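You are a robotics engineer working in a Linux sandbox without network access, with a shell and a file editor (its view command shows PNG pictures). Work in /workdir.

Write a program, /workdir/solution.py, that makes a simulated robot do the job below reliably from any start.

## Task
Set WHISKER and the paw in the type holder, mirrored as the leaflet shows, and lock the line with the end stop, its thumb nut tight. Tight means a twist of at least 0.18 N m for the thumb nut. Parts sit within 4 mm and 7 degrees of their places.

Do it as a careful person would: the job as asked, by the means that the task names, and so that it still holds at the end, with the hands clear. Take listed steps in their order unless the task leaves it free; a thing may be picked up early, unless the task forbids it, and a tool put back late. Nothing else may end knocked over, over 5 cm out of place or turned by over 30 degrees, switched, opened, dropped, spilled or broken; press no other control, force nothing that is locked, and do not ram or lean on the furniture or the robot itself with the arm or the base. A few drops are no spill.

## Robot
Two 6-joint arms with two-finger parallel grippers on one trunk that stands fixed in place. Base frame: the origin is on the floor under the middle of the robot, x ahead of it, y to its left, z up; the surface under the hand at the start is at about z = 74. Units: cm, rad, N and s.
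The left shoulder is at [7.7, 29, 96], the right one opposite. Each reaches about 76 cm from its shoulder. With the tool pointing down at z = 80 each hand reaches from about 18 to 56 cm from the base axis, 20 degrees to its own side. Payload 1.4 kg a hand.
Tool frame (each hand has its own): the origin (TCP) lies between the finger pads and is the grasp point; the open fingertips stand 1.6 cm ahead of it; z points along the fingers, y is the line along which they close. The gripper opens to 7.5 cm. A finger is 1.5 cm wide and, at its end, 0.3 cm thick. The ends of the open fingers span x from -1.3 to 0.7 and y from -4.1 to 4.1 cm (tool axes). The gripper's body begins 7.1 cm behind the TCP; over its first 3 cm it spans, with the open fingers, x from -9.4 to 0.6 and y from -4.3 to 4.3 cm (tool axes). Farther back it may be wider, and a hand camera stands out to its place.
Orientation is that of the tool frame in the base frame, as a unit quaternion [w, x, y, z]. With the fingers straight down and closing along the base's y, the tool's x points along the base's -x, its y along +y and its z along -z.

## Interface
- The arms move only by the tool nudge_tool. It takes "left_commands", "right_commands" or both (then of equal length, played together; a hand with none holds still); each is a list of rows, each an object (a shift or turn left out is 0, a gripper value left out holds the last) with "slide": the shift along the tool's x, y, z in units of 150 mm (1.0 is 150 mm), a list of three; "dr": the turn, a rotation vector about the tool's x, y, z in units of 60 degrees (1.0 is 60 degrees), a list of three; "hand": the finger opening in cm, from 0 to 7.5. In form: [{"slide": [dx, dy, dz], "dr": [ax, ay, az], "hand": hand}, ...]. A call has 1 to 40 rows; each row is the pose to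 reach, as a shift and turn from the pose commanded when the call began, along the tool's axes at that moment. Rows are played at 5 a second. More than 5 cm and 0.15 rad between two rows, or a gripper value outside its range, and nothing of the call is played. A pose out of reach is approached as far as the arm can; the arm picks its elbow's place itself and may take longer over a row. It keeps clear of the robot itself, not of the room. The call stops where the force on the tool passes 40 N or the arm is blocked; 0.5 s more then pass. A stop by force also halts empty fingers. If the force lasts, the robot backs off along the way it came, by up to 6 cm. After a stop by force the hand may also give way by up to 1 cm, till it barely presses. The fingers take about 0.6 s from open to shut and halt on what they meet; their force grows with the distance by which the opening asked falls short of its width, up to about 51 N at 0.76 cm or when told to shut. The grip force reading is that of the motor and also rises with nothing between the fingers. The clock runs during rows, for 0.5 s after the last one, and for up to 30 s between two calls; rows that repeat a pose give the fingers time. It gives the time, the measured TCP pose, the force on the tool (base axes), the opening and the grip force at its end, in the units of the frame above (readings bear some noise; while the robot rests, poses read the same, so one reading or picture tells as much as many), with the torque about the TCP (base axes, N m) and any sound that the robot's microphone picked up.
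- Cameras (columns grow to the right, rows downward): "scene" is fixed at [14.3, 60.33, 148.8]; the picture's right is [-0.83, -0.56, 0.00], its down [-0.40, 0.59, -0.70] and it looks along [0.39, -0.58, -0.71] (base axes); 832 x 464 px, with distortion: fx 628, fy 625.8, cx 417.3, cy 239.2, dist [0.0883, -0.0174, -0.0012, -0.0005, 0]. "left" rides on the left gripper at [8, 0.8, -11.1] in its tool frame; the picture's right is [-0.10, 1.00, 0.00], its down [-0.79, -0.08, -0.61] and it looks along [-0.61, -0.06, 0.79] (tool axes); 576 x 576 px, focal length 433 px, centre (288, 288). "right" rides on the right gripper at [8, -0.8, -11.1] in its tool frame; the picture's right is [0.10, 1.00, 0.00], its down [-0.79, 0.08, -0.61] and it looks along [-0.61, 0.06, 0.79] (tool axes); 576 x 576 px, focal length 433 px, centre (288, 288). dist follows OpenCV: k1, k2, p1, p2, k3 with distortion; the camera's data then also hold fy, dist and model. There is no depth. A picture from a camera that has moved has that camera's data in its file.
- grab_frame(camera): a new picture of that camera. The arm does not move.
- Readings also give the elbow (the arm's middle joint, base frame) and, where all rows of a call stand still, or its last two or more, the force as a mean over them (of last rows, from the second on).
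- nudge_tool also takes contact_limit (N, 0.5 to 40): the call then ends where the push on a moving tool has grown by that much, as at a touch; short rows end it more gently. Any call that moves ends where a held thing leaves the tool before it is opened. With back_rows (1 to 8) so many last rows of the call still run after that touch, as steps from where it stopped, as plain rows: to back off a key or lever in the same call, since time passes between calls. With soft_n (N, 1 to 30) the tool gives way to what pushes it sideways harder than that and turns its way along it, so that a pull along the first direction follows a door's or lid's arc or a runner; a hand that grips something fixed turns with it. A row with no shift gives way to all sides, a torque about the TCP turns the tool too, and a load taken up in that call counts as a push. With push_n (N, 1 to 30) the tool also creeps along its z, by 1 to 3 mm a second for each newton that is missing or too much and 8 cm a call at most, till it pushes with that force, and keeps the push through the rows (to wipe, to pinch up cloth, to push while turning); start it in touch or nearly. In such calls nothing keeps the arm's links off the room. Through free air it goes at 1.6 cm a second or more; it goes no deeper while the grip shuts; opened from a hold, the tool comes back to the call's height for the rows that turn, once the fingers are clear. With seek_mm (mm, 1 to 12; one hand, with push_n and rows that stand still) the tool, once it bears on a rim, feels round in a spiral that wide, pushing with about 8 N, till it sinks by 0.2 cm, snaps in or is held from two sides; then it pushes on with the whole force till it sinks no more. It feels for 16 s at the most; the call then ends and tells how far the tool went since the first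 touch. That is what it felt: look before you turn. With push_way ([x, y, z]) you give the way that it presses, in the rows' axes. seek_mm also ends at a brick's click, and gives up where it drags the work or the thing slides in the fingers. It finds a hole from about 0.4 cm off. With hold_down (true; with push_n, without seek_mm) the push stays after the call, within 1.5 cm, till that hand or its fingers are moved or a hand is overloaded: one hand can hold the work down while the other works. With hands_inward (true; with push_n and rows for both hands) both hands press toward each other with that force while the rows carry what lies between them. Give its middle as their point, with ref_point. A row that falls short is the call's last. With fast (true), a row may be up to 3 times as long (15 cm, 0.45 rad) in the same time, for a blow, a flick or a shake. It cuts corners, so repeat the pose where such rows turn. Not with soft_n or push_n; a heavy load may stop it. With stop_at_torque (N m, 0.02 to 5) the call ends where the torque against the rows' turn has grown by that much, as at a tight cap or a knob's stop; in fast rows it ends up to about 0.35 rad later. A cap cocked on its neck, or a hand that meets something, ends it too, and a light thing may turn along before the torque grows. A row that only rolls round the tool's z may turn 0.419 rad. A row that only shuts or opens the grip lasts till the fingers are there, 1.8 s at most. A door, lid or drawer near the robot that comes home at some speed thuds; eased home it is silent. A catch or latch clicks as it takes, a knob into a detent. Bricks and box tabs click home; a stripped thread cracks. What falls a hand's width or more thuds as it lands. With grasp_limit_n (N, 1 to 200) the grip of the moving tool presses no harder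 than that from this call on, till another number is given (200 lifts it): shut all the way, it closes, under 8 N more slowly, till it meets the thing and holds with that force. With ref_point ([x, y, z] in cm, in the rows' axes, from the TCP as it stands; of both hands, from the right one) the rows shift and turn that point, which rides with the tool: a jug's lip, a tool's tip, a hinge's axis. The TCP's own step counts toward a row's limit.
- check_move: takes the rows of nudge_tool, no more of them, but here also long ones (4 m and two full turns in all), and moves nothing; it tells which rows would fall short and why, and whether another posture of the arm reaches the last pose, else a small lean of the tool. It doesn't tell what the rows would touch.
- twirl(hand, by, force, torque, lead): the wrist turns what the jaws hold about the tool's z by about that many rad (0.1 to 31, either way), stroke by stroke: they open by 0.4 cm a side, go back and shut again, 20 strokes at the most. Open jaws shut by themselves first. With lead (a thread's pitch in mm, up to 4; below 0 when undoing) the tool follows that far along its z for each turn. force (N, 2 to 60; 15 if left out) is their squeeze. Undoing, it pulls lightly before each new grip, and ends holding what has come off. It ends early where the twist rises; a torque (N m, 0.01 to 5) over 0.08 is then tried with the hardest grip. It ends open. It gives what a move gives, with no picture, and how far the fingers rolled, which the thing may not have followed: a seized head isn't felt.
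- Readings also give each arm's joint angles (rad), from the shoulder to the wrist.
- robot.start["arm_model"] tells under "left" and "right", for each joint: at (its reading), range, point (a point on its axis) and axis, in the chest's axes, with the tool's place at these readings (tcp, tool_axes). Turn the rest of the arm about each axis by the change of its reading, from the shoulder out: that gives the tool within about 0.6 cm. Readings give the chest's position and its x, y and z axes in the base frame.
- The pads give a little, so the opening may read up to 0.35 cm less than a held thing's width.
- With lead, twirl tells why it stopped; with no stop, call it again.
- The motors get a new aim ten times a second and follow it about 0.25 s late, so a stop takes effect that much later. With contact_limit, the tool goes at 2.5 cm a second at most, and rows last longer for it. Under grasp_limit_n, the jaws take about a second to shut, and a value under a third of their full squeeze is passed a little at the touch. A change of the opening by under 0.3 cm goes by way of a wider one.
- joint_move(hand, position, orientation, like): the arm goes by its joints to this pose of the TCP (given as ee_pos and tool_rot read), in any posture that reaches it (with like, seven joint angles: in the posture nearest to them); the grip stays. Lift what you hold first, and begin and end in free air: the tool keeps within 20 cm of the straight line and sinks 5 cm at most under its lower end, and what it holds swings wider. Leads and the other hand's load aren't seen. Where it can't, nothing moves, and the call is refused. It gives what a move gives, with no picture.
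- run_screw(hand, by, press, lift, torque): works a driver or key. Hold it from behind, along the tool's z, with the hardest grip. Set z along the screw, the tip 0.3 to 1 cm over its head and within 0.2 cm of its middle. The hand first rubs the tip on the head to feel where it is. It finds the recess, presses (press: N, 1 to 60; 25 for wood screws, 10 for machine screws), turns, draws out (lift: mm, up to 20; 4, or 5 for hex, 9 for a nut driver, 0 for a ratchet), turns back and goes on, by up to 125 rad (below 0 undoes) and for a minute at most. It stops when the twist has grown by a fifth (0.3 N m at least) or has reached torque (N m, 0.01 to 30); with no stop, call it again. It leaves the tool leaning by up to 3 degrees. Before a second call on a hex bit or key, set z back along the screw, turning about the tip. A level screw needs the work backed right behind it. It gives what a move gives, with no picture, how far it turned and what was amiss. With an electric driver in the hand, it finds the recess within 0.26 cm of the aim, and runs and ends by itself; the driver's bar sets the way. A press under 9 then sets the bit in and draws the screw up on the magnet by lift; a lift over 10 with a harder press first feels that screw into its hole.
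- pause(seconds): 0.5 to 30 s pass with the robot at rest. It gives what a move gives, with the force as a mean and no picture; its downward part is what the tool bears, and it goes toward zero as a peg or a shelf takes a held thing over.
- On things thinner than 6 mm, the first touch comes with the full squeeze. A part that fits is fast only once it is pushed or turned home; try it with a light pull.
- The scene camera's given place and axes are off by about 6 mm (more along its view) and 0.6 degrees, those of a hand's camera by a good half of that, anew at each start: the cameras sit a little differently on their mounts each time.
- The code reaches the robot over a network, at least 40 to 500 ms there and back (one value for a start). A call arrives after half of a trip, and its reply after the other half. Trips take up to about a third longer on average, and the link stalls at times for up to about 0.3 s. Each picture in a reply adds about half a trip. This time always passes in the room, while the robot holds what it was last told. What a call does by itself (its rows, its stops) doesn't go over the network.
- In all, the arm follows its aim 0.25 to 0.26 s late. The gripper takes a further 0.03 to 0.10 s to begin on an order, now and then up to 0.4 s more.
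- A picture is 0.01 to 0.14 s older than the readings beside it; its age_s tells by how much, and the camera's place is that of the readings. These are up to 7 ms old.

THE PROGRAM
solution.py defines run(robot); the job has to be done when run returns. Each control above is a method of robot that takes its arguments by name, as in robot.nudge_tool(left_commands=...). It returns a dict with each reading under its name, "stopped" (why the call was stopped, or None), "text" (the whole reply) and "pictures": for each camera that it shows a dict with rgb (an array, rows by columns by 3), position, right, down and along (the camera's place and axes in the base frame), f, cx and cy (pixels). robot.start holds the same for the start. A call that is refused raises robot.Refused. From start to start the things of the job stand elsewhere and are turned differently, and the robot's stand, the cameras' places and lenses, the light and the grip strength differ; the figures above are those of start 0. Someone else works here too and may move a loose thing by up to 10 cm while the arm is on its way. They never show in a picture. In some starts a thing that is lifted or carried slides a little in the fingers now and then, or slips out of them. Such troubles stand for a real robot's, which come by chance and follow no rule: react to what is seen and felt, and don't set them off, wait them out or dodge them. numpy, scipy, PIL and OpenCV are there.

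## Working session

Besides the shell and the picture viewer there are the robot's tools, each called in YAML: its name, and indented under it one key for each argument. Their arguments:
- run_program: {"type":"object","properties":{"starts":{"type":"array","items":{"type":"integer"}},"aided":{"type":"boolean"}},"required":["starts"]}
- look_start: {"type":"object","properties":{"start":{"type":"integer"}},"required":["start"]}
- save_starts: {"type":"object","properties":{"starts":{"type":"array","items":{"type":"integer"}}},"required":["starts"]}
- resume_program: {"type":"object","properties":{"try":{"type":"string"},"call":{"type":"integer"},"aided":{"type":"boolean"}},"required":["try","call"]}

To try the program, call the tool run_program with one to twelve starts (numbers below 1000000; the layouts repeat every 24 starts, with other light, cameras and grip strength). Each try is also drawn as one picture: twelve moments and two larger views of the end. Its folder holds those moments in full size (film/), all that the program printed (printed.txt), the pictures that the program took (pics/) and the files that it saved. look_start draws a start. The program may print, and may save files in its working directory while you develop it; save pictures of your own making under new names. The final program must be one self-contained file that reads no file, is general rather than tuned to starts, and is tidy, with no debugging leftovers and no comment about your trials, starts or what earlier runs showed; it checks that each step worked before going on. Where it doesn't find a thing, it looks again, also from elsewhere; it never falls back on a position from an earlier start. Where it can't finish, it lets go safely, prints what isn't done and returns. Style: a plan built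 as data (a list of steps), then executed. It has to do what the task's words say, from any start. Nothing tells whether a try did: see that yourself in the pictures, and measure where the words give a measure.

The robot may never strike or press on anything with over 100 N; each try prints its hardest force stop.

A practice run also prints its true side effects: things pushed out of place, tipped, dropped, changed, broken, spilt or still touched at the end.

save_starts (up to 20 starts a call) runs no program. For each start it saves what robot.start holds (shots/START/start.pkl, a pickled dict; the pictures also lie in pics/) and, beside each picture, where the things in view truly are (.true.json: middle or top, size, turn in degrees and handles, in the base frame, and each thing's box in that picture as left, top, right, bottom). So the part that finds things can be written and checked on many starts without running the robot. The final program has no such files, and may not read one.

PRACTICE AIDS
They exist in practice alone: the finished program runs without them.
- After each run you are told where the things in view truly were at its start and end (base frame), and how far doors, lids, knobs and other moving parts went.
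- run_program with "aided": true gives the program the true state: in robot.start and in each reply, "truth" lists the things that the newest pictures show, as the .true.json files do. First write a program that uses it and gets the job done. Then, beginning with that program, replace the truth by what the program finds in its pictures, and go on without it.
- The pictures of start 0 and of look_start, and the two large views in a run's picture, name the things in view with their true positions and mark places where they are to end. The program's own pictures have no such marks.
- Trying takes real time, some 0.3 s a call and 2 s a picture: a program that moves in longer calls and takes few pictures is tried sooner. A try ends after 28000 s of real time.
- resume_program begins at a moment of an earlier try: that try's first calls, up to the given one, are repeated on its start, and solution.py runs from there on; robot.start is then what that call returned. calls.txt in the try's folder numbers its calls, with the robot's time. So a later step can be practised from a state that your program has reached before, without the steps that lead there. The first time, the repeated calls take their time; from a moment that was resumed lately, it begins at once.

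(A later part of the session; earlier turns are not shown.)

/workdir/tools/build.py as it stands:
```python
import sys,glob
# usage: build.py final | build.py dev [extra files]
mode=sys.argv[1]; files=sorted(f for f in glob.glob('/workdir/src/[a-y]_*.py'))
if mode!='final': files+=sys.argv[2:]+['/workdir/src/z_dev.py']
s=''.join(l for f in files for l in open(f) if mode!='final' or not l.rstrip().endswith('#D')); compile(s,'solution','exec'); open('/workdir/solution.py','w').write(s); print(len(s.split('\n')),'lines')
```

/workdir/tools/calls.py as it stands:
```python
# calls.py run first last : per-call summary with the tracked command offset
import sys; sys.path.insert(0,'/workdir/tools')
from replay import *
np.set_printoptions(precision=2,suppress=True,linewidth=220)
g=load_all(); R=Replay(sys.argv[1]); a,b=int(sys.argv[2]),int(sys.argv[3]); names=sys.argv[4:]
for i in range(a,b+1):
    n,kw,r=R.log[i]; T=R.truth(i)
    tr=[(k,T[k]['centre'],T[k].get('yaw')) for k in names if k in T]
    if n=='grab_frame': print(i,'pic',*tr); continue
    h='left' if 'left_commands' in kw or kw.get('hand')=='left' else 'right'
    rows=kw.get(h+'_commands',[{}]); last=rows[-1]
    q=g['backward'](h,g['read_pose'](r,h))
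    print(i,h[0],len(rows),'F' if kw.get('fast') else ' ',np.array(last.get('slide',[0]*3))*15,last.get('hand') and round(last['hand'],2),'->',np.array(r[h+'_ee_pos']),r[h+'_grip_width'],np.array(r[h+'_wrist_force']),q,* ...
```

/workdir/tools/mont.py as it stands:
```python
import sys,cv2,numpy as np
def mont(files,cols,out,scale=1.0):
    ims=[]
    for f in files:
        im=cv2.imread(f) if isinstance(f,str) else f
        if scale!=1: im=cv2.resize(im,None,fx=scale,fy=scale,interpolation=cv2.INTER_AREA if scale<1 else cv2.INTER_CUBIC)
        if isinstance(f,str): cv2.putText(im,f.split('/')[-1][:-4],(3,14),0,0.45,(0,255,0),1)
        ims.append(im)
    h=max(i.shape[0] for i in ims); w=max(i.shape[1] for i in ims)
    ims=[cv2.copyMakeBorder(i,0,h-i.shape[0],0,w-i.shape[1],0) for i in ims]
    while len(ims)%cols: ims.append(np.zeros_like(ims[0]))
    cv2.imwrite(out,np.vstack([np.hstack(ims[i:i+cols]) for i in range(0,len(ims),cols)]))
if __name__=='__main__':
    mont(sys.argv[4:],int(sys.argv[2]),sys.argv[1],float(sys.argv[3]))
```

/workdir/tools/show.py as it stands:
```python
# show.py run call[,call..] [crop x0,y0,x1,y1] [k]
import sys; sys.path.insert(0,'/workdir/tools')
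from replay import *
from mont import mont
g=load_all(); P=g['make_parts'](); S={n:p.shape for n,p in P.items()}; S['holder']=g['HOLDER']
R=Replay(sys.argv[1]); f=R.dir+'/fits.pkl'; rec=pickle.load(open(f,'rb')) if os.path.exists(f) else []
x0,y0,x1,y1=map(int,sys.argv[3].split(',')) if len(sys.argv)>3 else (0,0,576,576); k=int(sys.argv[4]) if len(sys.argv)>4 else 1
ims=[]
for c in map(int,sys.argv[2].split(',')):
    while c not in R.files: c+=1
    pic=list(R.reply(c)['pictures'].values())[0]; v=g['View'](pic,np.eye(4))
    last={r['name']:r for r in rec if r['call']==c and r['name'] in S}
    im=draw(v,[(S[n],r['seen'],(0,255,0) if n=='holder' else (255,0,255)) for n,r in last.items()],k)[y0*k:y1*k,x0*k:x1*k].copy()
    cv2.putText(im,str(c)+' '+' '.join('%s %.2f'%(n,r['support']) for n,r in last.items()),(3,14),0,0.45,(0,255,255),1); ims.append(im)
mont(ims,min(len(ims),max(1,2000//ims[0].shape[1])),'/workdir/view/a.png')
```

```bash
cd /workdir; python3 tools/build.py dev
```

```text
2359 lines
```

run_program:
  starts: [103,79]
  aided: false

```text
start 103: the program ran to its end; ended at 1251 s after 582 calls; force stops 0; side effects: none; picture: runs/047_start103/film.png
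truly, at the start (base frame, cm): type holder middle [55.6, 23.7, 76.0], turned 1.0 degrees; brass w type middle [40.8, 32.9, 75.1], turned -166.0 degrees; brass h type middle [57.6, 15.2, 75.1], turned -68.0 degrees; brass i type middle [66.0, 5.5, 75.1], turned -89.0 degrees; brass s type middle [49.0, 5.7, 75.1], turned 178.0 degrees; brass k type middle [39.0, 45.1, 75.1], turned -111.0 degrees; brass e type middle [54.0, 15.9, 75.1], turned -91.0 degrees; brass r type middle [32.3, 42.5, 75.1], turned -168.0 degrees; end stop middle [48.0, 13.0, 74.7], turned -43.0 degrees; thumb nut middle [58.2, 31.3, 74.8], turned 157.0 degrees; order box right side middle [38.0, -43.9, 74.1], turned to 0.0 degrees (shut 90.0, open 0.0); order box right front ear middle [38.0, -32.7, 74.1], turned to -0.0 degrees (shut 90.0, open 0.0); order box right back ear middle [38.0, -55.0, 74.1], turned to 0.0 degrees (shut 90.0, open 0.0); black leather ring middle [44.8, 44.0, 74.6], turned -90.0 degrees; order box middle [49.8, -43.9, 74.1], turned 180.0 degrees; order box front wall middle [49.8, -32.7, 74.1], turned to -0.0 degrees (shut 90.0, open 0.0)
truly, at the end (base frame, cm): type holder middle [42.1, 25.0, 76.0], turned -7.0 degrees; brass w type middle [49.2, 24.1, 76.3], turned -7.0 degrees; brass h type middle [47.2, 24.3, 76.3], turned -7.0 degrees; brass i type middle [45.8, 24.5, 76.3], turned -7.0 degrees; brass s type middle [44.6, 24.7, 76.3], turned 173.0 degrees; brass k type middle [43.1, 24.8, 76.3], turned -7.0 degrees; brass e type middle [41.7, 25.0, 76.3], turned -7.0 degrees; brass r type middle [40.3, 25.2, 76.3], turned -7.0 degrees; brass paw type middle [38.5, 25.4, 76.3], turned -7.0 degrees; end stop middle [35.3, 25.8, 75.9], turned -7.0 degrees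; thumb nut middle [34.5, 25.9, 77.4], turned -141.0 degrees; order box right side middle [38.0, -43.9, 74.1], turned to 0.0 degrees (shut 90.0, open 0.0); order box right front ear middle [38.0, -32.7, 74.1], turned to -0.0 degrees (shut 90.0, open 0.0); black leather ring middle [37.3, 50.5, 74.6], turned -90.0 degrees; order box right back ear middle [38.0, -55.0, 74.1], turned to 0.0 degrees (shut 90.0, open 0.0); black leather ring middle [44.8, 44.0, 74.6], turned -90.0 degrees
truly, parts that move: order box right side turns from 90 (shut) to 0 (open) degrees: 0 at the start, 0 to 0 on the way, 0 at the end; order box right front ear turns from 90 (shut) to 0 (open) degrees: -0 at the start, -0 to -0 on the way, -0 at the end; order box right back ear turns from 90 (shut) to 0 (open) degrees: 0 at the start, 0 to 0 on the way, 0 at the end; order box front wall turns from 90 (shut) to 0 (open) degrees: -0 at the start, -0 to -0 on the way, -0 at the end; order box inner wall turns from 90 (shut) to 0 (open) degrees: -0 at the start, -0 to -0 on the way, -0 at the end
407 the end stop isn't where it was; done: the line is set and locked

start 79: the program ran to its end; ended at 1126 s after 583 calls; force stops 0; side effects: none; picture: runs/047_start79/film.png
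truly, at the start (base frame, cm): type holder middle [55.6, 23.7, 76.0], turned 1.0 degrees; brass w type middle [40.8, 32.9, 75.1], turned -166.0 degrees; brass h type middle [57.6, 15.2, 75.1], turned -68.0 degrees; brass i type middle [66.0, 5.5, 75.1], turned -89.0 degrees; brass s type middle [49.0, 5.7, 75.1], turned 178.0 degrees; brass k type middle [39.0, 45.1, 75.1], turned -111.0 degrees; brass e type middle [54.0, 15.9, 75.1], turned -91.0 degrees; brass r type middle [32.3, 42.5, 75.1], turned -168.0 degrees; brass paw type middle [37.3, -9.5, 75.1], turned 67.0 degrees; end stop middle [48.0, 13.0, 74.7], turned -43.0 degrees; thumb nut middle [58.2, 31.3, 74.8], turned 157.0 degrees; collar middle [35.3, -17.8, 74.8], turned 110.0 degrees; black leather ring middle [44.8, 44.0, 74.6], turned -90.0 degrees; purse middle [43.1, -17.8, 74.9], turned -86.0 degrees; black leather ring middle [37.3, 50.5, 74.6], turned -90.0 degrees; steel pommel middle [52.3, 43.5, 74.6], turned -90.0 degrees
truly, at the end (base frame, cm): type holder middle [41.7, 23.6, 76.0], turned 11.0 degrees; brass w type middle [48.8, 24.9, 76.3], turned 11.0 degrees; brass h type middle [46.8, 24.6, 76.3], turned 11.0 degrees; brass i type middle [45.5, 24.3, 76.3], turned 11.0 degrees; brass s type middle [44.2, 24.0, 76.3], turned -169.0 degrees; brass k type middle [42.8, 23.7, 76.3], turned 11.0 degrees; brass e type middle [41.3, 23.5, 76.3], turned 11.0 degrees; brass r type middle [40.0, 23.2, 76.3], turned 11.0 degrees; brass paw type middle [38.2, 22.9, 76.3], turned 10.0 degrees; end stop middle [34.9, 22.2, 75.9], turned 11.0 degrees; thumb nut middle [34.2, 22.1, 77.4], turned 109.0 degrees; order box right side middle [38.0, -43.9, 74.1], turned to 0.0 degrees (shut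 90.0, open 0.0); order box right front ear middle [38.0, -32.7, 74.1], turned to -0.0 degrees (shut 90.0, open 0.0); black leather ring middle [37.3, 50.5, 74.6], turned -90.0 degrees; order box right back ear middle [38.0, -55.0, 74.1], turned to 0.0 degrees (shut 90.0, open 0.0); black leather ring middle [44.8, 44.0, 74.6], turned -90.0 degrees
truly, parts that move: order box right side turns from 90 (shut) to 0 (open) degrees: 0 at the start, 0 to 0 on the way, 0 at the end; order box right front ear turns from 90 (shut) to 0 (open) degrees: -0 at the start, -0 to -0 on the way, -0 at the end; order box right back ear turns from 90 (shut) to 0 (open) degrees: 0 at the start, 0 to 0 on the way, 0 at the end
373 the paw isn't where it was; done: the line is set and locked
```

```bash
cd /workdir; for r in 103 79; do echo == $r; grep '!!' runs/047_start$r/out.txt | cut -c1-170; grep -n joint_move runs/047_start$r/calls.txt; grep twist runs/047_start$r/out.txt | tail -2 | awk '{printf "%s ", $2}'; echo; grep -B3 -A3 "isn't where" runs/047_start$r/out.txt | cut -c1-150; done; sed -i 's/04\[4-6\]/047/' tools/t_sync2.py; python3 tools/t_sync2.py; python3 tools/build.py final; python3 tools/lint.py solution.py; md5sum solution.py; tail -12 solution.py
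```

```text
== 103
   !! 172 None ["left hand out of reach, approached as far as the arm can: row 1 (row 1: the arm can't take that pose from this posture; short by 0.0 cm and 0.052 rad)", 
   !! 400 None ["left hand out of reach, approached as far as the arm can: row 1 (row 1: the arm can't take that pose from this posture; short by 0.0 cm and 0.07 rad)", "
177:177 372.5 s joint_move
405:405 817.0 s joint_move
410:410 823.5 s joint_move
0.25 0.37 
@404 fetch end stop t=815
route end stop 0.1 n 0 left tilt 0 skew 0 q 0 [47.61 12.19] True
  near end stop 0.00 0.00 [0. 0. 0.] 0.0 z 74.00
set the end stop over the stud: the end stop isn't where it was
SETBACK
@407 set the end stop over the stud t=819
@413 fetch end stop t=826
== 79
   !! 174 None ["left hand out of reach, approached as far as the arm can: row 1 (row 1: the arm can't take that pose from this posture; short by 0.0 cm and 0.052 rad)", 
193:193 358.2 s joint_move
378:378 676.3 s joint_move
0.31 0.40 
route paw 0.4 n 0 left tilt 0 skew 0 q 0 [36.89 -4.91] True
  near paw 0.87 1.00 [ 0.06 -0.76  0.37] -0.1 z 74.37
  near paw 0.23 1.00 [ 0.23  0.48 -0.06] 0.3 z 74.31
set the paw type: the paw isn't where it was
SETBACK
@373 set the paw type t=671
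@381 fetch paw t=682
47_start103 172 left 1 [ 0.121  0.531  2.099 -0.028  1.551  0.017]  this posture; short by 0.0 cm and 0.052 rad) 
    before [ 0.526 -0.127  0.077  0.001  0.013  0.003] after [ 0.365  0.076  0.161 -0.002  0.011  0.002]
47_start103 400 left 1 [0.138 0.639 1.817 0.651 1.573 0.02 ] m this posture; short by 0.0 cm and 0.07 rad) 
    before [ 0.242 -0.019  0.111 -0.     0.007 -0.001] after [0.207 0.016 0.181 0.001 0.007 0.002]
047_start79 174 left 1 [0.181 0.534 2.061 0.054 1.754 0.339]  this posture; short by 0.0 cm and 0.052 rad) 
    before [ 0.482  0.165 -0.03  -0.002  0.013  0.004] after [ 0.284  0.12   0.086 -0.01   0.055  0.017]
2240 lines
unused top ['run']
attr only stored []
prints ['print(f"{what}: {trouble}")', 'print(f"leaving the bench: {trouble}")', 'print("not done:", what)', 'print("done: the line is set and locked")']
blank runs []
sections [(19, 3), (170, 3), (288, 3), (492, 3), (801, 3), (1073, 3), (1403, 3), (1671, 3), (1931, 3), (1972, 3), (2065, 3)]
c8572aa4896a8a84cb7fe20004f6a704  solution.py
        ("tighten the thumb nut", Job.tighten),
        ("check the line", Job.inspect)]


def run(robot):
    job = Job(robot)
    undone = list(itertools.dropwhile(job.attempt, PLAN))
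    job.leave(bool(undone))
    for what, *_ in undone:
        print("not done:", what)
    if not undone:
        print("done: the line is set and locked")
```

```bash
cd /workdir; python3 tools/calls.py 047_start103 403 408 | cut -c1-130; grep -A2 '@413 fetch' runs/047_start103/out.txt | cut -c1-120; python3 tools/calls.py 047_start79 368 374 | cut -c1-130; grep -A2 '@381 fetch' runs/047_start79/out.txt | cut -c1-120; python3 tools/show.py 047_start103 407; cp view/a.png /tmp/p1.png; python3 tools/show.py 047_start79 371,373; python3 - <<'EOF'
import cv2,numpy as np
a,b=cv2.imread('/tmp/p1.png'),cv2.imread('/workdir/view/a.png')
cv2.imwrite('/workdir/view/a.png',cv2.resize(np.hstack([a[:576],b[:576]]),None,fx=0.75,fy=0.75,interpolation=cv2.INTER_AREA))
EOF
md5sum solution.py
```

```text
403 l 3   [ 0.08  0.03 -3.62] 7.5 -> [39.48 25.28 83.51] 7.49 [-4.5 -0.2 -0.8] [0.14 0.7  1.5  1.11 1.57 0.02] 
404 pic
405 l 1   [0 0 0] None -> [39.13 25.32 83.67] 7.49 [-0.7 -0.9  0. ] [0.14 0.7  1.5  1.13 1.57 0.02] 
406 l 6   [ -9.31 -11.41  -0.51] 7.5 -> [47.2  12.86 82.96] 7.49 [-9.7  4.2 -0.1] [ 0.42  0.95  1.04  1.14  1.56 -0.3 ] 
407 pic
408 l 2   [-0.15  0.02 -1.04] None -> [47.35 12.88 83.05] 7.49 [ 7.5 -2.5  0.4] [ 0.42  0.95  1.03  1.14  1.56 -0.31] 
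@413 fetch end stop t=826
route end stop 1.3 n 0 left tilt 0 skew 0 q 0 [42.94  9.37] True
  near end stop 0.93 1.00 [0.18 0.   0.03] 0.7 z 74.03
368 r 1   [ 0.48  0.1  -1.19] None -> [35.52 -5.12 81.65] 7.5 [-0.1 -0.5 -3.8] [ 0.71  0.73  1.49  0.92  1.53 -0.22] 
369 r 16   [ 35.07  -9.96 -16.59] None -> [ 23.24 -40.01  97.94] 7.5 [ 4.  -0.9  1.5] [-0.55 -0.17  1.98  1.27  1.54 -0.02] 
370 l 20   [  8.84 -46.09  16.23] 7.5 -> [35.9  -4.54 83.08] 7.45 [-6.4  6.6 -0.6] [0.76 0.83 1.25 1.1  1.55 1.72] 
371 pic
372 l 13 F [-0.05 -0.88  3.73] 4.2 -> [36.94 -5.1  78.74] 4.15 [ 1.2  0.4 -0.2] [0.75 0.92 1.26 0.99 1.57 1.74] 
373 pic
374 l 2   [-0.02  0.16 -0.11] None -> [36.95 -5.09 78.74] 4.15 [ 1.6 -1.5 -0.2] [0.75 0.92 1.26 0.99 1.57 1.75] 
@381 fetch paw t=682
route paw 5.3 n 4 left tilt 0 skew 0 q 0 [43.39 -5.07] True
  near paw 0.85 1.00 [-0.02 -0.23  0.43] 0.9 z 74.43
c8572aa4896a8a84cb7fe20004f6a704  solution.py
```

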